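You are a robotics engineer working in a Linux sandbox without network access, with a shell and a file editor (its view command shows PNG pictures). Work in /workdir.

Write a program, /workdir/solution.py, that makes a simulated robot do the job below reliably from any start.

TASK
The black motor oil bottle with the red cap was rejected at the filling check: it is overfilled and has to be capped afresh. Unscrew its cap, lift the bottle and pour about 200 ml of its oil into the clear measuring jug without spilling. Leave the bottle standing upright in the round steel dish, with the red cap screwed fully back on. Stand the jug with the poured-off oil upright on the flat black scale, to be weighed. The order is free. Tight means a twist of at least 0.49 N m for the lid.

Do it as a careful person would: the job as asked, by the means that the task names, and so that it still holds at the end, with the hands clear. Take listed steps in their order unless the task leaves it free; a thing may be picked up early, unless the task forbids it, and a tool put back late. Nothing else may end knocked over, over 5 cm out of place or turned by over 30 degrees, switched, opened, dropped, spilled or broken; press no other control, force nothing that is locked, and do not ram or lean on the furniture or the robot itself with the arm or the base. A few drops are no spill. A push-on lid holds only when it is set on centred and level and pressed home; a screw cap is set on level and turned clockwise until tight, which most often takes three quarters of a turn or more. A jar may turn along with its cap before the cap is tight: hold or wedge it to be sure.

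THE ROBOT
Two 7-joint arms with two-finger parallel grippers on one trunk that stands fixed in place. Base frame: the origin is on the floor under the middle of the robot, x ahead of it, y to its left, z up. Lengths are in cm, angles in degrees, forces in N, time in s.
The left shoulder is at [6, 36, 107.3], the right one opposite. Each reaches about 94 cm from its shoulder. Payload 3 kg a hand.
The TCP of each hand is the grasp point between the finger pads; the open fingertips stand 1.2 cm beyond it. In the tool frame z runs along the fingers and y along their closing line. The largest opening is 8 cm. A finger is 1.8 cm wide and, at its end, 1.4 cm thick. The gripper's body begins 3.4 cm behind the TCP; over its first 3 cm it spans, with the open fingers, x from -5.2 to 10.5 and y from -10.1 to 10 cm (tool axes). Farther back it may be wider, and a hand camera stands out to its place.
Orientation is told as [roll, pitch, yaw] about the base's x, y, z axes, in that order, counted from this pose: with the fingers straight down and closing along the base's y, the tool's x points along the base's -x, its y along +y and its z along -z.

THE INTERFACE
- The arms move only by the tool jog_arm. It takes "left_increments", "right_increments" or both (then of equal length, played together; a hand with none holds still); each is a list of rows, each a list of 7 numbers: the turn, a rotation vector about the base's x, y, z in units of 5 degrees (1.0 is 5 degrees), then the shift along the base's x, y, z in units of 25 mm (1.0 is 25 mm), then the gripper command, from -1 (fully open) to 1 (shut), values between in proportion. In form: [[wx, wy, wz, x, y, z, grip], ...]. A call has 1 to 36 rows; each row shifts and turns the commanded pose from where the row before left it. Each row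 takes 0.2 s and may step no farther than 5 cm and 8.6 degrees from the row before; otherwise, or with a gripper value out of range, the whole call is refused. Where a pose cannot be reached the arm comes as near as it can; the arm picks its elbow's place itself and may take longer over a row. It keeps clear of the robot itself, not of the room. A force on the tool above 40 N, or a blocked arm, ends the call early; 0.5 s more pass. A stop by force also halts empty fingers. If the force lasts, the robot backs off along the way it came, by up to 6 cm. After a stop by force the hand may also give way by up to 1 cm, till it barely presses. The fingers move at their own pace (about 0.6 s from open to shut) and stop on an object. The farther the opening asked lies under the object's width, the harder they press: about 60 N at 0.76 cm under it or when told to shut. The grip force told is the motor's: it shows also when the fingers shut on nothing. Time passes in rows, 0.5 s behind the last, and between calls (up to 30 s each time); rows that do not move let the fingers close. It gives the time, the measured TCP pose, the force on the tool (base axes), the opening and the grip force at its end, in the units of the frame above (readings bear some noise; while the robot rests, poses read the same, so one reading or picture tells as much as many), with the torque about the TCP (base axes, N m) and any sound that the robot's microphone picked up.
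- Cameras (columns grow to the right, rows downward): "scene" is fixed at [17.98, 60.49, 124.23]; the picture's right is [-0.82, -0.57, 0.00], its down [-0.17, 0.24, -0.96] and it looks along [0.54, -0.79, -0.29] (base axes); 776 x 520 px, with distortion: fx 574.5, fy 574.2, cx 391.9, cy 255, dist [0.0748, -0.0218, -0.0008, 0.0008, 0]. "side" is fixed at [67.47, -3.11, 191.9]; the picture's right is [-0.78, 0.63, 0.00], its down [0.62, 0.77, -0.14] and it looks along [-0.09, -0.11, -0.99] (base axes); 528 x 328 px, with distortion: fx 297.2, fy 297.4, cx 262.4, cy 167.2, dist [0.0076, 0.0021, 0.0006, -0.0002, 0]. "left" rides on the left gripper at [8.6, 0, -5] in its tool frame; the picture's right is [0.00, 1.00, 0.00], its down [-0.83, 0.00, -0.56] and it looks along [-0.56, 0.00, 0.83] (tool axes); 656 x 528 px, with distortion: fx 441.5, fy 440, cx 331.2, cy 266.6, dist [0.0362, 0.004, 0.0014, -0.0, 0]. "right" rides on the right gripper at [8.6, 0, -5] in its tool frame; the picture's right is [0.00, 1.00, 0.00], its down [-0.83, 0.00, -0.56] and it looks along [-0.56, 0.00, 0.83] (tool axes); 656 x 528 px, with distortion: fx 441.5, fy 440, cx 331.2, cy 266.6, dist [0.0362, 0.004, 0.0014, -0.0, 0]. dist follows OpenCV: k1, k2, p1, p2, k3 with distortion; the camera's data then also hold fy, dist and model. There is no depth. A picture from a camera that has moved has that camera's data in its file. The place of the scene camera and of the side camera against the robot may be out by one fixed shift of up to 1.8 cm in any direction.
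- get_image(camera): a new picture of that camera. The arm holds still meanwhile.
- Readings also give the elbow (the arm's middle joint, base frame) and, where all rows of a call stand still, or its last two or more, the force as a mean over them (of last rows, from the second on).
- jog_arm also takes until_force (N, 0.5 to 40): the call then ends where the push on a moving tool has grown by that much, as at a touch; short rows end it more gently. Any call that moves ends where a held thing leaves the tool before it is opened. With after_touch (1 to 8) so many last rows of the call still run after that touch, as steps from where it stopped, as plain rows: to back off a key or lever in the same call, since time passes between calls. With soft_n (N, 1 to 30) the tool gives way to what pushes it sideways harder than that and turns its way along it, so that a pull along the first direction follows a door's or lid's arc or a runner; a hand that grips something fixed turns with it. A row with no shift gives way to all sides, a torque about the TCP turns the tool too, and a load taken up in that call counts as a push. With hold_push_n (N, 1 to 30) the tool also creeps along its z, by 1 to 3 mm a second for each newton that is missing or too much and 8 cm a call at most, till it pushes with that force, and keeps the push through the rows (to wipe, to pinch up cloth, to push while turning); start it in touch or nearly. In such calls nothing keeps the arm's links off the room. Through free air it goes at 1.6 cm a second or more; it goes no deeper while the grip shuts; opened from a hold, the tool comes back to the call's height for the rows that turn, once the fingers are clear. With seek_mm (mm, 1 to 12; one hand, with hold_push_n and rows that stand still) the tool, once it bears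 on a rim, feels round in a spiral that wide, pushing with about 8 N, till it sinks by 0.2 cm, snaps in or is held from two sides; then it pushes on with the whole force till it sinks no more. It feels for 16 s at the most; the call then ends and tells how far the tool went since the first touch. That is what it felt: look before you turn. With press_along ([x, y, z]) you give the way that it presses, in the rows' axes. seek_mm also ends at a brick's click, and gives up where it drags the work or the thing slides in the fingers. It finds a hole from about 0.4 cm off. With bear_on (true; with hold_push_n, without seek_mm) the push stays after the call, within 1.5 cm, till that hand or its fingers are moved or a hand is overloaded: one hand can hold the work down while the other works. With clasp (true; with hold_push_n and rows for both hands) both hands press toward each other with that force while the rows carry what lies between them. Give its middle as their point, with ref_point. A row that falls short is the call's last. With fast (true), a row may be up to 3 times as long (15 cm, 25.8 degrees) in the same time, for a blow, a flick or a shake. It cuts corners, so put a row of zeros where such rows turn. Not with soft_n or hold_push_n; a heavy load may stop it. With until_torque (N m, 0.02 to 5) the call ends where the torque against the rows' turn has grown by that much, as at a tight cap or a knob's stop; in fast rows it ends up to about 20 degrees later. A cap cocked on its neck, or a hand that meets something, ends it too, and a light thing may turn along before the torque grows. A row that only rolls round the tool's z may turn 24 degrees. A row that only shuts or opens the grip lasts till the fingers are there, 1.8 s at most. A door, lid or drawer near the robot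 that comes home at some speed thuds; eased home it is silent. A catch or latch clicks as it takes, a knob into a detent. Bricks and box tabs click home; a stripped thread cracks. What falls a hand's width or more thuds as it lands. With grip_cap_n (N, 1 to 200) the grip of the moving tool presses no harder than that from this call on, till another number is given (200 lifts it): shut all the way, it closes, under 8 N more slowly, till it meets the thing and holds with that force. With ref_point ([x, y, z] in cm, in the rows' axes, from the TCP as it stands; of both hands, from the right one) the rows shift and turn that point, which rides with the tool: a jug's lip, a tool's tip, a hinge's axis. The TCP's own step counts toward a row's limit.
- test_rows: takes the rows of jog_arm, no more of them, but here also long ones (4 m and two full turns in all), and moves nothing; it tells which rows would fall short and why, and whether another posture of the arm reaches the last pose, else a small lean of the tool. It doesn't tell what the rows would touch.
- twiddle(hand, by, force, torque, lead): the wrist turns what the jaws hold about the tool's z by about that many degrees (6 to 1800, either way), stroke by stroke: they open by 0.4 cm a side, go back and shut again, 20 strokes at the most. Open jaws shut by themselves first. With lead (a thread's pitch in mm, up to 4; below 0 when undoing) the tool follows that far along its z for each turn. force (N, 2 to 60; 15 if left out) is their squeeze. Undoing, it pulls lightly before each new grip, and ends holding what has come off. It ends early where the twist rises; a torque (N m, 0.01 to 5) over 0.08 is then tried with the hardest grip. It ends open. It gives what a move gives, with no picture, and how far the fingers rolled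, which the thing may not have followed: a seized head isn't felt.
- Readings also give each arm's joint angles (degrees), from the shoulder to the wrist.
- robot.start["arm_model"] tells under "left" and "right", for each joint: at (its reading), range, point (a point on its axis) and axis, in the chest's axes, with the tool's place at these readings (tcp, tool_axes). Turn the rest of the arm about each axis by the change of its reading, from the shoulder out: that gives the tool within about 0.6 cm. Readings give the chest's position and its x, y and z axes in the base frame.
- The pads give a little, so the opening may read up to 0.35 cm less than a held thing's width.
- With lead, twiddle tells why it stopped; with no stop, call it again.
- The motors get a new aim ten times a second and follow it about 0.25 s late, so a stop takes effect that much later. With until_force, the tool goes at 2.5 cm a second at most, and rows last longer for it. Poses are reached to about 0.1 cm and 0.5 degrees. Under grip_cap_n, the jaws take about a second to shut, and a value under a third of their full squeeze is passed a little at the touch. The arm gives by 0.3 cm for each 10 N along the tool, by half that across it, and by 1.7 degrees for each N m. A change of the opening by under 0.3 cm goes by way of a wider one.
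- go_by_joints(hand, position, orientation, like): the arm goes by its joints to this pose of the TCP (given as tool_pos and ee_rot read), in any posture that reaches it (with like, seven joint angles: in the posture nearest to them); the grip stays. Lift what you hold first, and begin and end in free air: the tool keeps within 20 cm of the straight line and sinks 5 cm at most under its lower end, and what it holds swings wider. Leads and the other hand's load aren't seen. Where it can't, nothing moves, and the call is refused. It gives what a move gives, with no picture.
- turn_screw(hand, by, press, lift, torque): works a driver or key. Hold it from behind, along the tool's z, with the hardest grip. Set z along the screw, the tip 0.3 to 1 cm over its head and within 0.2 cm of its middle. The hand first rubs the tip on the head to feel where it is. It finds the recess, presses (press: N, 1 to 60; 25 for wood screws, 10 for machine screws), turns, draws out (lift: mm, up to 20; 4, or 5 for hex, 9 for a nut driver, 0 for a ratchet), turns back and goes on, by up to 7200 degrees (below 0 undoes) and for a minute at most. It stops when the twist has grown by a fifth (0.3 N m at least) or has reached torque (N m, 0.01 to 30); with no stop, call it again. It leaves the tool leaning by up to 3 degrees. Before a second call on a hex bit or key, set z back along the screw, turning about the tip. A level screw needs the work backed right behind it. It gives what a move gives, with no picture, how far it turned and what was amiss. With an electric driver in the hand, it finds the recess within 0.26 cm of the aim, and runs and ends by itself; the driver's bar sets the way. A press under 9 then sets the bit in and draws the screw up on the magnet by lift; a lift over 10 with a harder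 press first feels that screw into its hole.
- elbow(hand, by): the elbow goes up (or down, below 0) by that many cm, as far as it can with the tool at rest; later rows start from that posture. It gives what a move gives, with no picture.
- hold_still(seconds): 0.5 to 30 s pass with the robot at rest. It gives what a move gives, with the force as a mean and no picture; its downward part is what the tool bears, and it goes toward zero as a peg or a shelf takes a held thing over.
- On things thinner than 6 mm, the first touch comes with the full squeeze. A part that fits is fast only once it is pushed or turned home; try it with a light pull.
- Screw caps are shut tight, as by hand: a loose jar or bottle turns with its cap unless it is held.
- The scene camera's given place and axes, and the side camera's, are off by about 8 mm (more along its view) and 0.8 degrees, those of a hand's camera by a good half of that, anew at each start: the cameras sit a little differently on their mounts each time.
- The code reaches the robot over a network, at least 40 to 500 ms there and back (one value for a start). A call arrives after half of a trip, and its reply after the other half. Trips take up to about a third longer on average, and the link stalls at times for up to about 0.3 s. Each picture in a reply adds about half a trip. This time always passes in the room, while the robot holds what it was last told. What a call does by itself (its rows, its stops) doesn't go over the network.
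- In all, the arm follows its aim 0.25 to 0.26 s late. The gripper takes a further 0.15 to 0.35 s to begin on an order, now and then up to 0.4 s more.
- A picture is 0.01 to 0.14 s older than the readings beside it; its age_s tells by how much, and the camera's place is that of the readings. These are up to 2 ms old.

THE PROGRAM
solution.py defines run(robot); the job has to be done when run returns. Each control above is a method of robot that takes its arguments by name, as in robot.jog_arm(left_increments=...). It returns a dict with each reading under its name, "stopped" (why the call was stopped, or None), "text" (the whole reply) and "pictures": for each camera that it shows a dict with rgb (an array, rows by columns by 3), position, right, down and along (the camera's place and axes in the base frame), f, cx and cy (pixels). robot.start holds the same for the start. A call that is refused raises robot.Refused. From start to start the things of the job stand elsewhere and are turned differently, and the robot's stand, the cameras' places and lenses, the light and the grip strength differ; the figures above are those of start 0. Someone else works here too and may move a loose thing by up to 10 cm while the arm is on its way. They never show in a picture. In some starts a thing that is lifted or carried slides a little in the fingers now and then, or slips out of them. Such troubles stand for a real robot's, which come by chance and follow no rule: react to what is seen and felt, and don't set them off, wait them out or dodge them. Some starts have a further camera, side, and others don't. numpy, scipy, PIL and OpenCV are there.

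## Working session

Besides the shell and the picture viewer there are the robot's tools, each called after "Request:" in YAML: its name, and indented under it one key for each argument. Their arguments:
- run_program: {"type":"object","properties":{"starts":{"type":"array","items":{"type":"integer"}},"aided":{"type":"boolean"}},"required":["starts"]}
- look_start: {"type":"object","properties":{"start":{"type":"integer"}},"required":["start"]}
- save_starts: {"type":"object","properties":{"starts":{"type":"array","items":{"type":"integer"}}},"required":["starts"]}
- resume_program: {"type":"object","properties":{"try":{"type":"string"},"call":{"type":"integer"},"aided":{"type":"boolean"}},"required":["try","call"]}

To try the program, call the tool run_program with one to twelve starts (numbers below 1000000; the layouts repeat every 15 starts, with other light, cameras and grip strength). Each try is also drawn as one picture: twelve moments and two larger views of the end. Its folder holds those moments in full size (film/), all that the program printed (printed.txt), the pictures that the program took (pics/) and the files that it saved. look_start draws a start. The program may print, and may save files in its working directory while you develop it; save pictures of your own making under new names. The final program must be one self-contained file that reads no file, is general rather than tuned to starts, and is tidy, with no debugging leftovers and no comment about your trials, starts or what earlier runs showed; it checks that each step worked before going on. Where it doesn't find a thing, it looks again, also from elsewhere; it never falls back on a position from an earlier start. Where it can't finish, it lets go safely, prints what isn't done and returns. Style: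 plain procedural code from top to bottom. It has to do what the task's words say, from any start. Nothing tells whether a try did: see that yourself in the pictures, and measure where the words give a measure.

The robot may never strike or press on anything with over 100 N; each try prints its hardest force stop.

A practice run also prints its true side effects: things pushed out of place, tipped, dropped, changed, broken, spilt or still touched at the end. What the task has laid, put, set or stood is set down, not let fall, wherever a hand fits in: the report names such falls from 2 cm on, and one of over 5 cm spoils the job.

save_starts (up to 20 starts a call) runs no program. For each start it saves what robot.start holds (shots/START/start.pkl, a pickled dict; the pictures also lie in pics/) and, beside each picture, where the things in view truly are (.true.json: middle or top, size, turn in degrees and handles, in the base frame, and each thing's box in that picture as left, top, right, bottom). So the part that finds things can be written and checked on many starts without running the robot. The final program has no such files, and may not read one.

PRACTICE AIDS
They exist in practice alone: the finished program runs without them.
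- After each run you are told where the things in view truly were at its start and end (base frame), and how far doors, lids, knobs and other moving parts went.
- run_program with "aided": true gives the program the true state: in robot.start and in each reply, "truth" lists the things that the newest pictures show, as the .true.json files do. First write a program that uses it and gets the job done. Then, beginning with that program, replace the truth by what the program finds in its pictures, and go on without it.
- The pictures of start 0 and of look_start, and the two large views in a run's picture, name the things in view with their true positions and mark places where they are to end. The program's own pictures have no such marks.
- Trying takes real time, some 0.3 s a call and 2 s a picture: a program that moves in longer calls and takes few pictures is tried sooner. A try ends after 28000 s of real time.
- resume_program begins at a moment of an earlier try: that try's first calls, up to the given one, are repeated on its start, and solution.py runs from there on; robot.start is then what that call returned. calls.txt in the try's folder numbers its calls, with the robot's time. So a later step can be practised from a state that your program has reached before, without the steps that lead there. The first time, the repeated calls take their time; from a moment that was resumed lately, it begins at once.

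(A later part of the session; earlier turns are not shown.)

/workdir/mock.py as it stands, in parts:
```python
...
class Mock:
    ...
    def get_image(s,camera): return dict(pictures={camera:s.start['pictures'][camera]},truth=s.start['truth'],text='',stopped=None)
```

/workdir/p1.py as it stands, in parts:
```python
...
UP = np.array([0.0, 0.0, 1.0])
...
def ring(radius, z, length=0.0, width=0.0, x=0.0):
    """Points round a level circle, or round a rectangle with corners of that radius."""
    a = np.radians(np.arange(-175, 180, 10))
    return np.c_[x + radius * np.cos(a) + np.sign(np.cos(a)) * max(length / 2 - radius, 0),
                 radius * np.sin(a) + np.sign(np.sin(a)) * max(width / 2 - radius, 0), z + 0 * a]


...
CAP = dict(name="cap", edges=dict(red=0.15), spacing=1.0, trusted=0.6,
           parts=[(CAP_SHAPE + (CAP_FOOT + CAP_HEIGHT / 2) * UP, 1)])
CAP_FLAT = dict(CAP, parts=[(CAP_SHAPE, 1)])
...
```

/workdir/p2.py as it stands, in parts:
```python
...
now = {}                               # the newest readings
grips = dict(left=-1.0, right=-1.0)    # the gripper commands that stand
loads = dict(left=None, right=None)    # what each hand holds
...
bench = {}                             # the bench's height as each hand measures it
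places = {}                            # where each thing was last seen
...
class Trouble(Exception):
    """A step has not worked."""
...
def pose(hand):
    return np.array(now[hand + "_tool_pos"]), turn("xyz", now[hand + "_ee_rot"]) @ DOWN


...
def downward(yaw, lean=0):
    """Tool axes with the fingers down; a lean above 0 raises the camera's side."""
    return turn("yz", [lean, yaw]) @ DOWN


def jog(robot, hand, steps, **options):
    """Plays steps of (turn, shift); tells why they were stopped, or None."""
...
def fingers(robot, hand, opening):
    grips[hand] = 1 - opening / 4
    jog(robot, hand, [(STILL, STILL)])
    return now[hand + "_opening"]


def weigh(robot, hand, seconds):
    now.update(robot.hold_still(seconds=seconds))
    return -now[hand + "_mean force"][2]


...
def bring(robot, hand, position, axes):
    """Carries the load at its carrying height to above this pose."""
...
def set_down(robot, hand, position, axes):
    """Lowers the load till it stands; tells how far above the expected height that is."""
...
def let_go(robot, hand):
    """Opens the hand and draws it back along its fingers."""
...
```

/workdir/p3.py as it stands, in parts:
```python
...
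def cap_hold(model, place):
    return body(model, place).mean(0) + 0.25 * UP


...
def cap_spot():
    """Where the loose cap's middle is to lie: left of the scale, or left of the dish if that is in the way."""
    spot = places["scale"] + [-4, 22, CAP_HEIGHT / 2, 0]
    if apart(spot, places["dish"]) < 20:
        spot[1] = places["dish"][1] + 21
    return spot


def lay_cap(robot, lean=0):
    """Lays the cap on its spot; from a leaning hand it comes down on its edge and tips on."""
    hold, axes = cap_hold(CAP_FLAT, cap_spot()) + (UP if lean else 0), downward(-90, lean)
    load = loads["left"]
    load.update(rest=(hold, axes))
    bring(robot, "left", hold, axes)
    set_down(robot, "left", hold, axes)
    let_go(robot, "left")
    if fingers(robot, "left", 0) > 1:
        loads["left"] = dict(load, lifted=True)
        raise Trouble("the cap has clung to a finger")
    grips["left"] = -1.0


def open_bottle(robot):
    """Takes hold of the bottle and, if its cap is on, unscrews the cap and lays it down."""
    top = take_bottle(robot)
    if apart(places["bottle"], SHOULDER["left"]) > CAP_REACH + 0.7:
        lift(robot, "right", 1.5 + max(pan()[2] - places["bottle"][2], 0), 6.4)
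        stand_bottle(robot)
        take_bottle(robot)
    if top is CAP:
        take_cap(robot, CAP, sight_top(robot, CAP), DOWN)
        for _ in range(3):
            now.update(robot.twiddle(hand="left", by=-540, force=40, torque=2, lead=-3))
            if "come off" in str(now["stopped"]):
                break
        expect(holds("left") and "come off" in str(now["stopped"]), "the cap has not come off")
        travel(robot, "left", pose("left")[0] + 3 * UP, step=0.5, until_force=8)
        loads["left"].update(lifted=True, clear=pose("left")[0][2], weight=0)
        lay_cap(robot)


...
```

```bash
cd /workdir && cat p2.py
```

```text
# ---------------------------------------------------------------- moving

# Tool axes with the fingers down, and with the fingers ahead and the camera on top.
DOWN = np.diag([-1.0, 1.0, -1.0])
LEVEL = np.array([[0.0, 0.0, 1.0], [0.0, -1.0, 0.0], [1.0, 0.0, 0.0]])
CAMERA, CAMERA_TILT = np.array([8.6, 0.0, -5.0]), 34.2
HAND = (np.r_[ring(1, 1.2, 2, 11), ring(1, -3.4, 7, 20), ring(1, -10, 7, 20)],
        np.r_[ring(2, -3.4, 13, 8, 4), ring(2, -10, 13, 8, 4), ring(6, -12), ring(6, -30)])
SHOULDER = dict(left=np.array([6.0, 36.0, 107.3]), right=np.array([6.0, -36.0, 107.3]))
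PARK = dict(left=np.array([55.0, 32.0, 120.0]), right=np.array([50.0, -28.0, 120.0]))
WRIST_RANGE = (-209, 119)
STILL = np.zeros(3)

now = {}                               # the newest readings
grips = dict(left=-1.0, right=-1.0)    # the gripper commands that stand
loads = dict(left=None, right=None)    # what each hand holds
mounts = {}                            # how each hand camera sits
bench = {}                             # the bench's height as each hand measures it
places = {}                            # where each thing was last seen
oil = {}                               # the full bottle's weight, the weight poured and the tilt reached


class Trouble(Exception):
    """A step has not worked."""


def expect(fact, otherwise):
    if not fact:
        raise Trouble(otherwise)


def pose(hand):
    return np.array(now[hand + "_tool_pos"]), turn("xyz", now[hand + "_ee_rot"]) @ DOWN


def support(hand, spot):
    """The height, as this hand measures it, at which a thing stands at this spot."""
    for thing, height in ((DISH, DISH_FLOOR), (SCALE, SCALE_HEIGHT)):
        if outside(body(thing, places[thing["name"]]), spot) < 0:
            return bench[hand] + height
    return bench[hand]


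def downward(yaw, lean=0):
    """Tool axes with the fingers down; a lean above 0 raises the camera's side."""
    return turn("yz", [lean, yaw]) @ DOWN


def jog(robot, hand, steps, **options):
    """Plays steps of (turn, shift); tells why they were stopped, or None."""
    rows = [[float(n) for n in (*spin / 5, *shift / 2.5, grips[hand])] for spin, shift in steps]
    for first in range(0, len(rows), 36):
        now.update(robot.jog_arm(**{hand + "_increments": rows[first:first + 36]}, **options))
        if now["stopped"]:
            break
    return now["stopped"]


def move(robot, hand, position, axes=None, step=3.5, spin=8.0, **options):
    """Goes straight toward a pose, turning the way round that the wrist allows."""
    here, facing = pose(hand)
    twist = Rotation.from_matrix((facing if axes is None else axes) @ facing.T).as_rotvec(degrees=True)
    wrist = now[hand + "_joint angles"][6] + twist @ facing[:, 2] * (1 if hand == "right" else -1)
    if np.linalg.norm(twist) > 100 and not WRIST_RANGE[0] < wrist < WRIST_RANGE[1]:
        twist *= 1 - 360 / np.linalg.norm(twist)
    count = int(max(1, np.ceil(np.linalg.norm(position - here) / step), np.ceil(np.linalg.norm(twist) / spin)))
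    return jog(robot, hand, [(twist / count, (position - here) / count)] * count, **options)


def travel(robot, hand, position, axes=None, **options):
    """A move through free air."""
    stopped = move(robot, hand, position, axes, **options)
    expect(not stopped, f"the {hand} hand was stopped: {stopped}")


def arrive(robot, hand, position, axes, **options):
    """A move through free air that has to end right at its pose."""
    travel(robot, hand, position, axes, **options)
    travel(robot, hand, position, axes, step=1, spin=3)
    expect(np.linalg.norm(pose(hand)[0] - position) < 0.6, f"the {hand} hand does not reach its place")


def rise(robot, hand, z):
    """Goes straight up to this height unless the hand is above it."""
    here = pose(hand)[0]
    if here[2] < z - 0.5:
        travel(robot, hand, np.r_[here[:2], z], step=2)


def repose(robot, position, orientation, joints):
    """Brings the empty right arm into another posture."""
    now.update(robot.go_by_joints(hand="right", position=position, orientation=orientation, like=joints))
    expect(not now["stopped"], f"the right arm was stopped: {now['stopped']}")


def fingers(robot, hand, opening):
    grips[hand] = 1 - opening / 4
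    jog(robot, hand, [(STILL, STILL)])
    return now[hand + "_opening"]


def weigh(robot, hand, seconds):
    now.update(robot.hold_still(seconds=seconds))
    return -now[hand + "_mean force"][2]


# ---------------------------------------------------------------- holding

def grasp(robot, hand, thing, place, width):
    """Shuts the hand on a thing and notes how it lies in the hand and where it was taken from."""
    fingers(robot, hand, 0)
    position, axes = pose(hand)
    loads[hand] = dict(thing=thing, width=width, rest=(position, axes), lifted=False,
                       shape=(body(thing, place) - position) @ axes)
    expect(holds(hand), f"the {hand} hand has not gripped the {thing['name']}")


def holds(hand):
    return loads[hand] is not None and abs(now[hand + "_opening"] - loads[hand]["width"]) < 0.4


def carry(robot, hand, position, axes, step=1.5, spin=3.0):
    move(robot, hand, position, axes, step, spin)
    expect(holds(hand), f"the {loads[hand]['thing']['name']} has slipped out of the fingers")
    expect(not now["stopped"], f"the {hand} hand was stopped: {now['stopped']}")


def lift(robot, hand, height, weight):
    """Takes up the load, makes sure that the hand bears it, and raises it to its carrying height."""
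    position, axes = pose(hand)
    loads[hand].update(lifted=True, clear=position[2] + height, weight=weight)
    carry(robot, hand, position + 1.5 * UP, axes, step=0.5)
    expect(weigh(robot, hand, 1) > 0.7 * weight - 0.8,
           f"the {loads[hand]['thing']['name']} has not come up with the hand")
    carry(robot, hand, position + height * UP, axes)


def bring(robot, hand, position, axes):
    """Carries the load at its carrying height to above this pose."""
    here, facing = pose(hand)
    clear = loads[hand]["clear"] if apart(here, position) > 1 else here[2]
    if here[2] < clear - 1:
        carry(robot, hand, np.r_[here[:2], clear], facing)
    carry(robot, hand, np.r_[position[:2], clear], axes)


def set_down(robot, hand, position, axes):
    """Lowers the load till it stands; tells how far above the expected height that is."""
    load = loads[hand]
    if pose(hand)[0][2] > position[2] + 3:
        move(robot, hand, position + 2.5 * UP, axes, step=0.5, until_force=4)
    if holds(hand):
        move(robot, hand, position - 3 * UP, axes, step=0.2, until_force=max(0.75 * load["weight"], 2.5))
    for _ in range(14):
        expect(holds(hand), f"the {load['thing']['name']} has slipped out of the fingers")
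        if weigh(robot, hand, 0.5) < 0.25 * load["weight"] + 0.3:
            return pose(hand)[0][2] - position[2]
        jog(robot, hand, [(STILL, -0.15 * UP)])
    raise Trouble(f"the {load['thing']['name']} has met nothing to stand on")


def ease_open(robot, hand, width):
    """Opens the fingers bit by bit, and over again while the thing clings to one of them."""
    for _ in range(4):
        fingers(robot, hand, width + 0.6)
        fingers(robot, hand, width + 1.4)
        weigh(robot, hand, 2)
        note("ease", None, now[hand + "_mean force"], None)
        if np.linalg.norm(now[hand + "_mean force"]) < 0.9:
            break
        fingers(robot, hand, width + 0.2)


def let_go(robot, hand):
    """Opens the hand and draws it back along its fingers."""
    loads[hand].update(lifted=False)
    width = loads[hand]["width"]
    ease_open(robot, hand, width)
    fingers(robot, hand, min(width + 3, 8))
    position, axes = pose(hand)
    travel(robot, hand, position - 3 * axes[:, 2], step=0.5, until_force=4)
    loads[hand] = None
    travel(robot, hand, position - 7 * axes[:, 2], step=2)
    grips[hand] = -1.0


def withdraw(robot, hand):
    """Takes the hand up and away from the things on the bench."""
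    position, axes = pose(hand)
    level = hand == "right" and axes[2, 2] > -0.5
    if level and position[2] < 105:
        travel(robot, hand, position - 12 * axes[:, 2])
    rise(robot, hand, 114)
    if level:
        repose(robot, list(PARK[hand]), [0, 0, 0], [3, -10, 5, 110, 2, 80, 7])
    else:
        travel(robot, hand, PARK[hand], DOWN)


# ---------------------------------------------------------------- looking

def look(robot, hand):
    """A picture from a hand's camera, without what the hands and their loads cover."""
    now.update(robot.hold_still(seconds=0.5))
    view = prepare(robot.get_image(camera=hand)["pictures"][hand], mounts.get(hand, np.zeros(6)))
    for side, load in loads.items():
        position, axes = pose(side)
        for shape in HAND if side != hand else ():
            hide(view, shape @ axes.T + position)
        if load and (side == hand or load["lifted"]):
            hide(view, load["shape"] @ axes.T + position)
    return view


def look_at(robot, hand, spot, distance, yaw, tilt):
    """A picture of a spot from this distance, the camera leaning by tilt toward the heading yaw."""
    axes = downward(yaw, CAMERA_TILT - tilt)
    eye = np.array(spot[:3]) + distance * turn("yz", [-tilt, yaw]) @ UP
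    travel(robot, hand, eye - axes @ CAMERA, axes)
    return look(robot, hand)


def find(robot, hand, thing, views=(), reach=(12, 12)):
    """Finds a thing round the place where it is thought to be, from further sides if need be."""
    guess = places[thing["name"]]
    side = 1 if hand == "right" else -1
    for y, distance, yaw, tilt in ((0, 46, 20, 18), (0, 48, -30, 24), (0, 48, 90, 12),
                                   (14, 52, 0, 20), (-14, 52, 0, 20)):
        views = views or [look_at(robot, hand, guess + [0, y, 3, 0], distance, side * yaw, tilt)]
        place, scores = search(views, thing, guess, reach)
        note("find", thing, place, scores)
        if scores.max() > thing["trusted"]:
            places[thing["name"]] = place
            return place
        views, reach = (), np.maximum(reach, 18)
    raise Trouble(f"the {thing['name']} is not to be seen")


def find_bottle(robot):
    """Finds the standing bottle with the left camera; tells whether its cap or its mouth shows."""
    guess = places["bottle"]
    for distance, yaws in ((31, (-80, -40)), (31, (-15, -60)), (42, (-90, -30)), (50, (0, -60))):
        views = [look_at(robot, "left", guess[:3] + 17 * UP, distance, yaw, 34) for yaw in yaws]
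        for top in (CAP, MOUTH):
            place, scores = search(views, top, guess, (distance / 2.5,) * 2, loose=(0, 1, 2))
            note("find_bottle", top, place, scores)
            if scores.mean() > top["trusted"] and -1 < place[2] - bench["left"] < SCALE_HEIGHT + CAP_HEIGHT + 0.5:
                place = best(views, BOTTLE, [np.r_[place[:3], yaw] for yaw in range(-90, 90, 5)])
                places["bottle"] = refine(views, BOTTLE, place, loose=(3,))
                note("bottle", BOTTLE, places["bottle"], outline_match(views, BOTTLE, places["bottle"]))
                return top
    raise Trouble("the bottle is not to be seen standing")


def confirm(view, thing, place, slack=1.0):
    """Makes sure that a new view shows the thing at this place rather than elsewhere."""
    near = refine([view], thing, place, gaps=(0.4, 0.2))
    there, rival = outline_match([view], thing, near)[0], search([view], thing, place)[1][0]
    note("confirm", thing, near - place, [there, rival])
    expect(apart(near, place) < slack and there > max(0.2 * thing["trusted"], 0.7 * rival),
           f"the {thing['name']} is not seen where it should be")
```

```bash
cd /workdir && cat build.sh && cat dbg.py && tail -60 e9.py && grep -n "LABEL" p1.py
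```

```text
# sh build.sh [clean]
cd /workdir
cat p1.py p2.py p3.py | grep -v '^ *note(' > final.py
if [ "$1" = clean ]; then cp final.py solution.py; else cat p1.py p2.py p3.py dbg.py > solution.py; fi
python lint.py final.py; grep -n "note" final.py


# ---- development wrapper (not part of the final program)
import json, time
_run = run
QUICK = False
_T0 = time.time()


_F = open("notes.txt", "w")


def say(*a):
    print(*a, file=_F, flush=True)


def note(tag, thing, place, scores):
    say("t%.0f" % now["time_s"], tag, thing["name"] if thing else "", np.array(place, float), "" if scores is None else np.array(scores))


class Spy:
    def __init__(self, robot):
        self.r = robot; self.start = robot.start; self.Refused = robot.Refused; self.n = 0; self.log = open("log.jsonl", "w"); self.last = {}
        self.note("start", {}, robot.start)

    def note(self, name, k, r):
        d = {a: (b.tolist() if hasattr(b, "tolist") else b) for a, b in r.items() if a not in ("pictures", "arm_model", "text")}
        d["call"] = name; d["n"] = self.n; d["clock"] = round(time.time() - _T0, 1)
        d["args"] = {a: (len(b) if a.endswith("increments") else b) for a, b in k.items()}
        d["extra"] = [l for l in r.get("text", "").split("\n") if not l.startswith(("left_", "right_", "chest", "time", "right joints", "left joints", "truth", "stopped"))][:4]
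        self.log.write(json.dumps(d, default=lambda o: o.tolist() if hasattr(o, "tolist") else str(o)) + "\n"); self.log.flush()
        if name == "jog_arm" and any("reach" in l or "short" in l for l in d["extra"]): say("   [%d] SHORT" % self.n, d["extra"])
        if r.get("stopped"): say("   [%d t%.0f] stop %s %s" % (self.n, r["time_s"], name, r["stopped"][:150]))
        if r.get("sound") or any("sound" in l or "heard" in l for l in d["extra"]): say("   [%d] SOUND" % self.n, r.get("sound"), d["extra"])
        if "left_tool_pos" not in r: return
        for t in r.get("truth") or []:
            if t["name"] in ("lid", "measuring jug", "steel parts dish", "parts scale", "motor oil bottle"):
                by = {"lid": [("left", "cap"), ("left", "bottle")], "measuring jug": [("right", "jug")], "motor oil bottle": [("right", "bottle"), ("left", "bottle")]}.get(t["name"], [])
                hs = [h for h, n in by if loads[h] and loads[h]["thing"]["name"] == n]
                c = np.array(t["centre"], float); frame = "world"
                if hs:
                    frame = hs[0]; c = (c - r[frame + "_tool_pos"]) @ (turn("xyz", r[frame + "_ee_rot"]) @ DOWN)
                old = self.last.get(t["name"])
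                if old is None or old[0] != frame or abs(c - old[1]).max() > 0.3 or (t["name"] == "lid" and abs((t.get("tilt") or 0) - old[2]) > 20):
                    say("      [%d t%.0f] %s %s %s %s yaw %s tilt %s" % (self.n, r["time_s"], "MOVED" if old and old[0] == frame else "true", t["name"], frame, c, t.get("yaw"), t.get("tilt")), (c - old[1]) if old and old[0] == frame else "")
                    self.last[t["name"]] = (frame, c, t.get("tilt") or 0)

    def __getattr__(self, name):
        def call(**k):
            self.n += 1; r = getattr(self.r, name)(**k); self.note(name, k, r); return r
        return call


def cap_test(robot):
    now.update(robot.start); rng = np.random.default_rng(int(abs(robot.start["left_tool_pos"][0]) * 100))
    survey(robot); open_bottle(robot); rise(robot, "left", 114)
    lift(robot, "right", 18, 6.4)
    bring(robot, "right", SHOULDER["right"] + [62, 2, 0], turn("z", -30) @ LEVEL)
    for k in range(TESTS):
        up = sight_cap(robot, cap_spot()); say("==== TEST", k, up)
        if up != "top": break
        if k == 0:
            pick_cap(robot, CAP_FLAT, -90, -23, 90); lay_cap(robot, 55)
        else:
            pick_cap(robot, CAP_FLAT, -90, 0, 100)
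            s = places["scale"]
            carry(robot, "left", np.r_[s[0] + rng.uniform(-1, 3), s[1] + rng.uniform(0, 30), rng.uniform(95, 106)], downward(-90, rng.uniform(-45, 0)), 3, 6)
            fingers(robot, "left", 8); loads["left"] = None; weigh(robot, "left", 3); rise(robot, "left", 114)
        if not any(attempt(fetch_cap, robot) or attempt(clear_hand, robot, "left") and False for _ in range(2)): break
    withdraw(robot, "left"); stand_bottle(robot)
    say("==== RECAP")
    ready_cap(robot); set_cap_on(robot); tighten(robot); let_go(robot, "left"); let_go(robot, "right")


TESTS = 3


def run(robot):
    if QUICK:
        globals()["run_oil"] = lambda robot, poured: globals().update(ENOUGH=-1)
        _t = tip; globals()['tip'] = lambda robot, tilt, height=None: _t(robot, min(tilt, 71), 7 if tilt > 71 else height)
        _w = weigh; globals()["weigh"] = lambda robot, hand, seconds: _w(robot, hand, min(seconds, 3))
    np.set_printoptions(precision=2, suppress=True, linewidth=170)
    _run(Spy(robot)); print("CLOCK", round(time.time() - _T0), now["time_s"])
import numpy as np
def run(robot):
    g = [1.0]
    def show(tag, r):
        T = {t["name"]: t for t in r.get("truth") or []}; l = T.get("lid", {})
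        print(tag, r["left_tool_pos"], r["left_opening"], r["left_grasp_force"], r["left_contact_force"], "lid", l.get("centre"), l.get("tilt"), (r["stopped"] or "")[18:60])
    def go(tag, z=0, n=1, opening=None, w=(0, 0, 0), **k):
        if opening is not None: g[0] = 1 - opening / 4
        r = robot.jog_arm(left_increments=[[w[0] / 5, w[1] / 5, w[2] / 5, 0, 0, z / 2.5, g[0]]] * n, **k)
        if tag: show(tag, r)
        return r
    def probe(tag):
        a = go("", opening=5.2); b = go(tag, opening=6.8)
        x = [[t["centre"] for t in r["truth"] if t["name"] == "lid"][0] for r in (a, b)]
        go("", opening=5.2)
        return np.linalg.norm(np.subtract(*x)) < 0.3
    robot.get_image(camera="left")
    go("soft", n=3, grip_cap_n=20); go("softer", n=3, grip_cap_n=4); go("", opening=4.45, grip_cap_n=200)
    if probe("after relax"): return
    go("lean", n=10, w=(2, 0, 0), z=0.02); go("back", n=10, w=(-2, 0, 0), z=-0.02)
    if probe("after lean"): return
    go("lean", n=10, w=(-2, 0, 0), z=0.02); go("back", n=10, w=(2, 0, 0), z=-0.02)
    if probe("after other lean"): return
    go("press", z=-0.1, n=5, until_force=25); go("spin", n=6, w=(0, 0, 5)); go("", n=6, w=(0, 0, -5)); go("", z=0.1, n=2)
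    if probe("after spin"): return
    go("", opening=0, grip_cap_n=5); go("soft shut", n=4); go("", opening=4.45, grip_cap_n=200)
    if probe("after soft shut"): return
65:LABEL = np.array([[x, BOTTLE_WIDTH / 2 - 0.1, z] for x in (-4.4, 4.4) for z in (2.4, 11.0)])
81:                     (LABEL, -1), (LABEL * [1, -1, 1], -1)])
```

```bash
cd /workdir && cp p3.py v/p3_020.py && python - <<'EOF'
s = open("p3.py").read()
old = s[s.index("def lay_cap(robot, lean=0):"):s.index("def open_bottle(robot):")]
new = '''def lay_cap(robot, lean=0):
    """Lays the cap on its spot; from a leaning hand it comes down on its edge and tips on.
    A cap that comes up again on a finger is laid anew and wiped off by rocking the open hand."""
    load = loads["left"]
    for rock in (0, 20, -20, 30, -30):
        hold, axes = cap_hold(CAP_FLAT, cap_spot()) + (UP if lean else 0), downward(-90, lean)
        load.update(rest=(hold, axes))
        bring(robot, "left", hold, axes)
        set_down(robot, "left", hold, axes)
        if rock:
            fingers(robot, "left", load["width"] + 1.4)
            spin, shift = rock / 10 * axes[:, 1], abs(rock) / 1000 * UP
            jog(robot, "left", [(spin, shift)] * 10 + [(-spin, -shift)] * 10)
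        let_go(robot, "left")
        if fingers(robot, "left", 0) < 1:
            grips["left"] = -1.0
            return
        note("clung", None, [rock, now["left_opening"]], None)
        load.update(lifted=True, width=now["left_opening"])
        loads["left"], lean = load, 0
    raise Trouble("the cap clings to a finger")


'''
open("p3.py", "w").write(s.replace(old, new))
EOF
cat > t10.py <<'EOF'


def note(*a):
    print("note", *a)


class Spy:
    def __init__(self, robot):
        self.r = robot; self.start = robot.start; self.Refused = robot.Refused

    def __getattr__(self, name):
        def call(**k):
            r = getattr(self.r, name)(**k)
            if "left_tool_pos" in r:
                l = {t["name"]: t for t in r.get("truth") or []}.get("lid", {})
                print(name[:4], r["left_tool_pos"], r["left_opening"], r["left_contact_force"][2], l.get("centre"), l.get("tilt"), (r["stopped"] or "")[18:40])
            return r
        return call


def run(robot):
    robot = Spy(robot)
    now.update(robot.start)
    robot.get_image(camera="left")
    here, axes = pose("left")
    places["scale"] = np.r_[here[0] + 4, here[1] - 22, 80, -90]
    places["dish"] = np.array([0, 300, 80, 0.0])
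    grips.update(left=1.0, right=1.0)
    loads["left"] = dict(thing=CAP, width=3.85, rest=(here, axes), lifted=True, clear=108, weight=0, shape=ring(2, 0))
    lay_cap(robot)
    print("laid")
    weigh(robot, "left", 1)
EOF
cat p1.py p2.py p3.py t10.py > solution.py; python -m py_compile solution.py && echo ok
```

```text
ok
```

Request:
resume_program:
  try: "024_start128"
  call: 96
  aided: true

```text
start 128: the program ran to its end; ended at 291 s after 51 calls; force stops 0; side effects: oil bottle is still touched; picture: runs/027_start128/film.png
truly, at the start (base frame, cm): motor oil bottle middle [72.0, 0.0, 92.9], turned 0.0 degrees; measuring jug middle [67.9, -28.1, 87.2], turned 95.0 degrees; parts dish top [67.6, 22.2, 81.4], turned 69.0 degrees; parts scale pan top [71.8, 0.0, 81.8], turned -90.0 degrees; lid middle [72.0, 0.0, 103.3], turned 0.0 degrees; steel parts dish middle [67.6, 22.2, 82.1], turned 69.0 degrees
truly, at the end (base frame, cm): motor oil bottle middle [70.9, 0.2, 92.9], turned -1.0 degrees; measuring jug middle [67.9, -28.1, 87.2], turned 95.0 degrees; parts dish top [67.6, 22.2, 81.4], turned 69.0 degrees; parts scale pan top [71.8, 0.0, 81.8], turned -90.0 degrees; lid middle [65.7, 43.4, 81.1], turned -91.0 degrees; parts scale middle [70.0, 0.0, 80.9], turned -90.0 degrees; parts scale tare button middle [61.4, -5.5, 81.9], slid to -0.0 (shut 0.0, open 0.2); steel parts dish middle [67.6, 22.2, 82.1], turned 69.0 degrees; gearbox cover middle [89.7, -1.1, 80.7], turned -86.0 degrees; battery pack latch middle [89.5, 10.0, 83.1], turned to -0.0 degrees (shut 0.0, open 14.0); long engine bolt middle [88.9, 49.0, 80.8], turned -80.0 degrees; used spark plug middle [89.0, 34.9, 81.0], turned -102.0 degrees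; new spark plug middle [89.0, 29.7, 81.0], turned -82.0 degrees; battery pack middle [95.0, 10.0, 82.2], turned -90.0 degrees; blue rag middle [91.6, 20.8, 80.3], its own corners [[84.4, 26.4, 80.3], [86.4, 13.6, 80.3], [99.0, 15.2, 80.5], [97.1, 28.0, 80.4]], 100% lying open; wire brush middle [98.0, 40.0, 82.0], turned -87.0 degrees
truly, parts that move: parts scale tare button slides from 0 (shut) to 2 (open) mm: -0 at the start, -0 to -0 on the way, -0 at the end; battery pack latch turns from 0 (shut) to 14 (open) degrees: -0 at the start, -0 to -0 on the way, -0 at the end
.15, 83.83] 3.81 -1.0 [65.9, 43.2, 83.6] 2 
jog_ [65.89, 43.2, 81.36] 3.81 0.0 [65.9, 43.2, 81.1] 1 (left hand): the force
hold [65.9, 43.2, 81.36] 3.81 0.8 [65.9, 43.2, 81.1] 1 
jog_ [65.9, 43.2, 81.35] 5.21 -0.2 [65.2, 43.2, 81.3] 4 
jog_ [65.89, 43.2, 81.38] 5.21 0.6 [65.2, 43.2, 81.2] 2 
jog_ [65.89, 43.22, 81.36] 4.41 -0.2 [65.6, 43.2, 81.2] 2 
jog_ [65.89, 43.21, 81.36] 5.21 0.2 [65.2, 43.2, 81.2] 2 
hold [65.89, 43.21, 81.36] 5.21 0.2 [65.2, 43.2, 81.2] 2 
note ease None [0.14, -0.16, -0.02] None
jog_ [65.89, 43.21, 81.36] 6.82 -0.8 [64.4, 43.2, 81.2] 2 
jog_ [65.92, 43.18, 84.37] 6.82 0.8 [64.5, 43.2, 84.2] 2 
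jog_ [65.91, 43.35, 88.31] 6.82 -0.3 [64.4, 43.4, 88.1] 2 
jog_ [65.93, 43.33, 88.31] 3.84 -0.4 [65.9, 43.4, 88.1] 1 
note clung None [20, 3.84] None
jog_ [65.93, 43.12, 88.31] 3.82 0.1 [65.9, 43.1, 88.1] 1 
jog_ [65.8, 43.22, 83.88] 3.82 -1.0 [65.8, 43.2, 83.6] 1 
jog_ [65.75, 43.24, 81.36] 3.82 -0.2 [65.8, 43.3, 81.1] 1 (left hand): the force
hold [65.75, 43.24, 81.36] 3.82 0.1 [65.8, 43.3, 81.1] 1 
jog_ [65.76, 43.22, 81.36] 5.21 0.4 [65.1, 43.2, 81.3] 5 
jog_ [65.81, 43.22, 81.38] 5.21 1.9 [65.2, 43.2, 81.2] 2 
jog_ [65.8, 43.19, 81.38] 4.38 -1.2 [65.5, 43.2, 81.2] 2 
jog_ [65.8, 43.19, 81.38] 5.22 0.1 [65.2, 43.2, 81.2] 2 
hold [65.8, 43.2, 81.38] 5.22 -0.2 [65.2, 43.2, 81.2] 2 
note ease None [0.15, -0.03, -0.18] None
jog_ [65.8, 43.2, 81.38] 6.8 0.6 [64.4, 43.2, 81.2] 2 
jog_ [65.8, 43.17, 84.4] 6.8 -0.5 [64.3, 43.2, 84.2] 2 
jog_ [65.67, 43.19, 88.27] 6.8 0.2 [64.2, 43.2, 88.1] 2 
jog_ [65.7, 43.21, 88.29] 3.79 0.1 [65.7, 43.2, 88.0] 1 
note clung None [-20, 3.79] None
jog_ [65.91, 43.19, 88.29] 3.79 -0.2 [65.9, 43.2, 88.0] 1 
jog_ [65.96, 43.23, 83.83] 3.79 0.8 [66.0, 43.3, 83.6] 1 
jog_ [65.92, 43.2, 81.36] 3.79 0.5 [65.9, 43.3, 81.1] 0 (left hand): the force
hold [65.93, 43.21, 81.36] 3.78 0.5 [65.9, 43.3, 81.1] 0 
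jog_ [65.93, 43.21, 81.36] 5.18 -0.4 [66.6, 43.3, 81.1] 1 
jog_ [65.94, 43.18, 81.34] 5.18 -0.1 [66.5, 43.4, 81.1] 0 
jog_ [65.94, 43.21, 81.34] 4.4 -1.7 [65.7, 43.4, 81.1] 0 
jog_ [65.95, 43.21, 81.35] 5.21 0.8 [65.7, 43.4, 81.1] 0 
hold [65.95, 43.21, 81.35] 5.21 -0.2 [65.7, 43.4, 81.1] 0 
note ease None [-0.09, -0.13, 0.01] None
jog_ [65.94, 43.2, 81.35] 6.79 -0.1 [65.7, 43.4, 81.1] 0 
jog_ [65.96, 43.25, 84.34] 6.79 0.7 [65.7, 43.4, 81.1] 0 
jog_ [65.86, 43.11, 88.29] 6.79 -0.5 [65.7, 43.4, 81.1] 0 
jog_ [65.9, 43.12, 88.36] 0.0 -0.3 [65.7, 43.4, 81.1] 0 
laid
hold [65.9, 43.12, 88.37] 0.0 -0.1 [65.7, 43.4, 81.1] 0
```

```bash
cd /workdir && cat runs/027_start128/printed.txt | head -30
```

```text
jog_ [65.9, 43.22, 81.42] 3.79 -1.7 [65.9, 43.3, 81.1] 1 
jog_ [65.9, 43.19, 81.39] 3.79 0.2 [65.9, 43.2, 81.1] 1 left hand): the force 
hold [65.9, 43.19, 81.39] 3.79 -0.1 [65.9, 43.2, 81.1] 1 
jog_ [65.9, 43.19, 81.39] 4.38 -0.5 [65.7, 43.2, 81.2] 4 
jog_ [65.9, 43.19, 81.39] 5.21 0.1 [65.3, 43.2, 81.2] 4 
hold [65.9, 43.19, 81.39] 5.21 -0.2 [65.3, 43.2, 81.2] 3 
note ease None [0.1, -0.01, -0.12] None
jog_ [65.9, 43.19, 81.4] 6.8 0.6 [64.5, 43.2, 81.2] 4 
jog_ [65.89, 43.2, 84.37] 6.8 -0.5 [64.4, 43.2, 84.2] 3 
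jog_ [65.85, 43.2, 88.39] 6.8 0.6 [64.4, 43.2, 88.2] 3 
jog_ [65.85, 43.2, 88.42] 3.81 -0.6 [65.9, 43.2, 88.2] 2 
note clung None [0, 3.81] None
jog_ [65.85, 43.2, 88.42] 3.81 -0.3 [65.9, 43.2, 88.2] 2 
jog_ [65.89, 43.15, 83.83] 3.81 -1.0 [65.9, 43.2, 83.6] 2 
jog_ [65.89, 43.2, 81.36] 3.81 0.0 [65.9, 43.2, 81.1] 1 (left hand): the force
hold [65.9, 43.2, 81.36] 3.81 0.8 [65.9, 43.2, 81.1] 1 
jog_ [65.9, 43.2, 81.35] 5.21 -0.2 [65.2, 43.2, 81.3] 4 
jog_ [65.89, 43.2, 81.38] 5.21 0.6 [65.2, 43.2, 81.2] 2 
jog_ [65.89, 43.22, 81.36] 4.41 -0.2 [65.6, 43.2, 81.2] 2 
jog_ [65.89, 43.21, 81.36] 5.21 0.2 [65.2, 43.2, 81.2] 2 
hold [65.89, 43.21, 81.36] 5.21 0.2 [65.2, 43.2, 81.2] 2 
note ease None [0.14, -0.16, -0.02] None
jog_ [65.89, 43.21, 81.36] 6.82 -0.8 [64.4, 43.2, 81.2] 2 
jog_ [65.92, 43.18, 84.37] 6.82 0.8 [64.5, 43.2, 84.2] 2 
jog_ [65.91, 43.35, 88.31] 6.82 -0.3 [64.4, 43.4, 88.1] 2 
jog_ [65.93, 43.33, 88.31] 3.84 -0.4 [65.9, 43.4, 88.1] 1 
note clung None [20, 3.84] None
jog_ [65.93, 43.12, 88.31] 3.82 0.1 [65.9, 43.1, 88.1] 1 
jog_ [65.8, 43.22, 83.88] 3.82 -1.0 [65.8, 43.2, 83.6] 1 
jog_ [65.75, 43.24, 81.36] 3.82 -0.2 [65.8, 43.3, 81.1] 1 (left hand): the force
```

```bash
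cd /workdir && python - <<'EOF'
s = open("p3.py").read()
old = s[s.index("def lay_cap(robot, lean=0):"):s.index("def open_bottle(robot):")]
new = '''def lay_cap(robot, lean=0):
    """Lays the cap on its spot; from a leaning hand it comes down on its edge and tips on.
    A cap that comes up again on a finger is laid anew and wiped off on the bench."""
    load = loads["left"]
    for rock in (0, *(20, -20, 25, -25) * 2):
        hold, axes = cap_hold(CAP_FLAT, cap_spot()) + (UP if lean else 0), downward(-90, lean)
        load.update(rest=(hold, axes))
        bring(robot, "left", hold, axes)
        set_down(robot, "left", hold, axes)
        if rock:
            fingers(robot, "left", load["width"] + 2.5)
            forth, back = [(sign * rock / 8 * axes[:, 1], sign * 0.1 * axes[:, 1]) for sign in (1, -1)]
            jog(robot, "left", [forth] * 8 + [back] * 16 + [forth] * 8)
        let_go(robot, "left")
        if fingers(robot, "left", 0) < 1:
            grips["left"] = -1.0
            return
        note("clung", None, [rock, now["left_opening"]], None)
        load.update(lifted=True, width=now["left_opening"])
        loads["left"], lean = load, 0
    raise Trouble("the cap clings to a finger")


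'''
open("p3.py", "w").write(s.replace(old, new))
EOF
cat p1.py p2.py p3.py t10.py > solution.py; python -m py_compile solution.py && echo ok
```

```text
ok
```

Request:
resume_program:
  try: "024_start128"
  call: 96
  aided: true

```text
start 128: the program ran to its end; ended at 243 s after 25 calls; force stops 0; side effects: oil bottle is still touched; picture: runs/028_start128/film.png
truly, at the start (base frame, cm): motor oil bottle middle [72.0, 0.0, 92.9], turned 0.0 degrees; measuring jug middle [67.9, -28.1, 87.2], turned 95.0 degrees; parts dish top [67.6, 22.2, 81.4], turned 69.0 degrees; parts scale pan top [71.8, 0.0, 81.8], turned -90.0 degrees; lid middle [72.0, 0.0, 103.3], turned 0.0 degrees; steel parts dish middle [67.6, 22.2, 82.1], turned 69.0 degrees
truly, at the end (base frame, cm): motor oil bottle middle [70.9, 0.2, 92.9], turned -1.0 degrees; measuring jug middle [67.9, -28.1, 87.2], turned 95.0 degrees; parts dish top [67.6, 22.2, 81.4], turned 69.0 degrees; parts scale pan top [71.8, 0.0, 81.8], turned -90.0 degrees; lid middle [66.2, 42.6, 81.1], turned -97.0 degrees; parts scale middle [70.0, 0.0, 80.9], turned -90.0 degrees; parts scale tare button middle [61.4, -5.5, 81.9], slid to -0.0 (shut 0.0, open 0.2); steel parts dish middle [67.6, 22.2, 82.1], turned 69.0 degrees; gearbox cover middle [89.7, -1.1, 80.7], turned -86.0 degrees; battery pack latch middle [89.5, 10.0, 83.1], turned to -0.0 degrees (shut 0.0, open 14.0); long engine bolt middle [88.9, 49.0, 80.8], turned -80.0 degrees; used spark plug middle [89.0, 34.9, 81.0], turned -102.0 degrees; new spark plug middle [89.0, 29.7, 81.0], turned -82.0 degrees; battery pack middle [95.0, 10.0, 82.2], turned -90.0 degrees; blue rag middle [91.6, 20.8, 80.3], its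 own corners [[84.4, 26.4, 80.3], [86.4, 13.6, 80.3], [99.0, 15.2, 80.5], [97.1, 28.0, 80.4]], 100% lying open; wire brush middle [98.0, 40.0, 82.0], turned -87.0 degrees
truly, parts that move: parts scale tare button slides from 0 (shut) to 2 (open) mm: -0 at the start, -0 to -0 on the way, -0 at the end; battery pack latch turns from 0 (shut) to 14 (open) degrees: -0 at the start, -0 to -0 on the way, -0 at the end
jog_ [65.9, 43.22, 81.42] 3.79 -1.8 [65.9, 43.3, 81.1] 1 
jog_ [65.9, 43.19, 81.39] 3.79 0.2 [65.9, 43.2, 81.1] 1 left hand): the force 
hold [65.9, 43.19, 81.39] 3.79 -0.1 [65.9, 43.2, 81.1] 1 
jog_ [65.9, 43.19, 81.39] 4.38 -0.5 [65.7, 43.2, 81.2] 4 
jog_ [65.9, 43.19, 81.39] 5.21 0.1 [65.3, 43.2, 81.2] 4 
hold [65.9, 43.19, 81.39] 5.21 -0.2 [65.3, 43.2, 81.2] 3 
note ease None [0.1, -0.01, -0.12] None
jog_ [65.9, 43.19, 81.4] 6.8 0.6 [64.5, 43.2, 81.2] 4 
jog_ [65.89, 43.2, 84.37] 6.8 -0.5 [64.4, 43.2, 84.2] 3 
jog_ [65.85, 43.2, 88.39] 6.8 0.6 [64.4, 43.2, 88.2] 3 
jog_ [65.85, 43.2, 88.42] 3.81 -0.6 [65.9, 43.2, 88.2] 2 
note clung None [0, 3.81] None
jog_ [65.85, 43.2, 88.42] 3.81 -0.3 [65.9, 43.2, 88.2] 2 
jog_ [65.89, 43.15, 83.83] 3.81 -1.0 [65.9, 43.2, 83.6] 2 
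jog_ [65.89, 43.2, 81.36] 3.81 0.0 [65.9, 43.2, 81.1] 1 (left hand): the force
hold [65.9, 43.2, 81.36] 3.81 0.8 [65.9, 43.2, 81.1] 1 
jog_ [65.9, 43.2, 81.35] 6.31 -0.2 [64.7, 43.2, 81.2] 4 
jog_ [65.98, 43.18, 81.38] 6.31 0.4 [64.9, 42.7, 81.1] 0 
jog_ [65.97, 43.17, 81.38] 4.41 0.4 [66.2, 42.6, 81.1] 0 
jog_ [65.97, 43.17, 81.38] 5.23 -0.3 [66.2, 42.6, 81.1] 0 
hold [65.97, 43.17, 81.38] 5.23 0.2 [66.2, 42.6, 81.1] 0 
note ease None [0.08, 0.03, -0.1] None
jog_ [65.97, 43.17, 81.38] 6.78 1.0 [66.2, 42.6, 81.1] 0 
jog_ [65.98, 43.2, 84.38] 6.78 0.2 [66.2, 42.6, 81.1] 0 
jog_ [65.9, 43.2, 88.3] 6.78 -0.8 [66.2, 42.6, 81.1] 0 
jog_ [65.92, 43.21, 88.34] 0.01 -0.6 [66.2, 42.6, 81.1] 0 
laid
hold [65.92, 43.21, 88.33] 0.01 0.1 [66.2, 42.6, 81.1] 0
```

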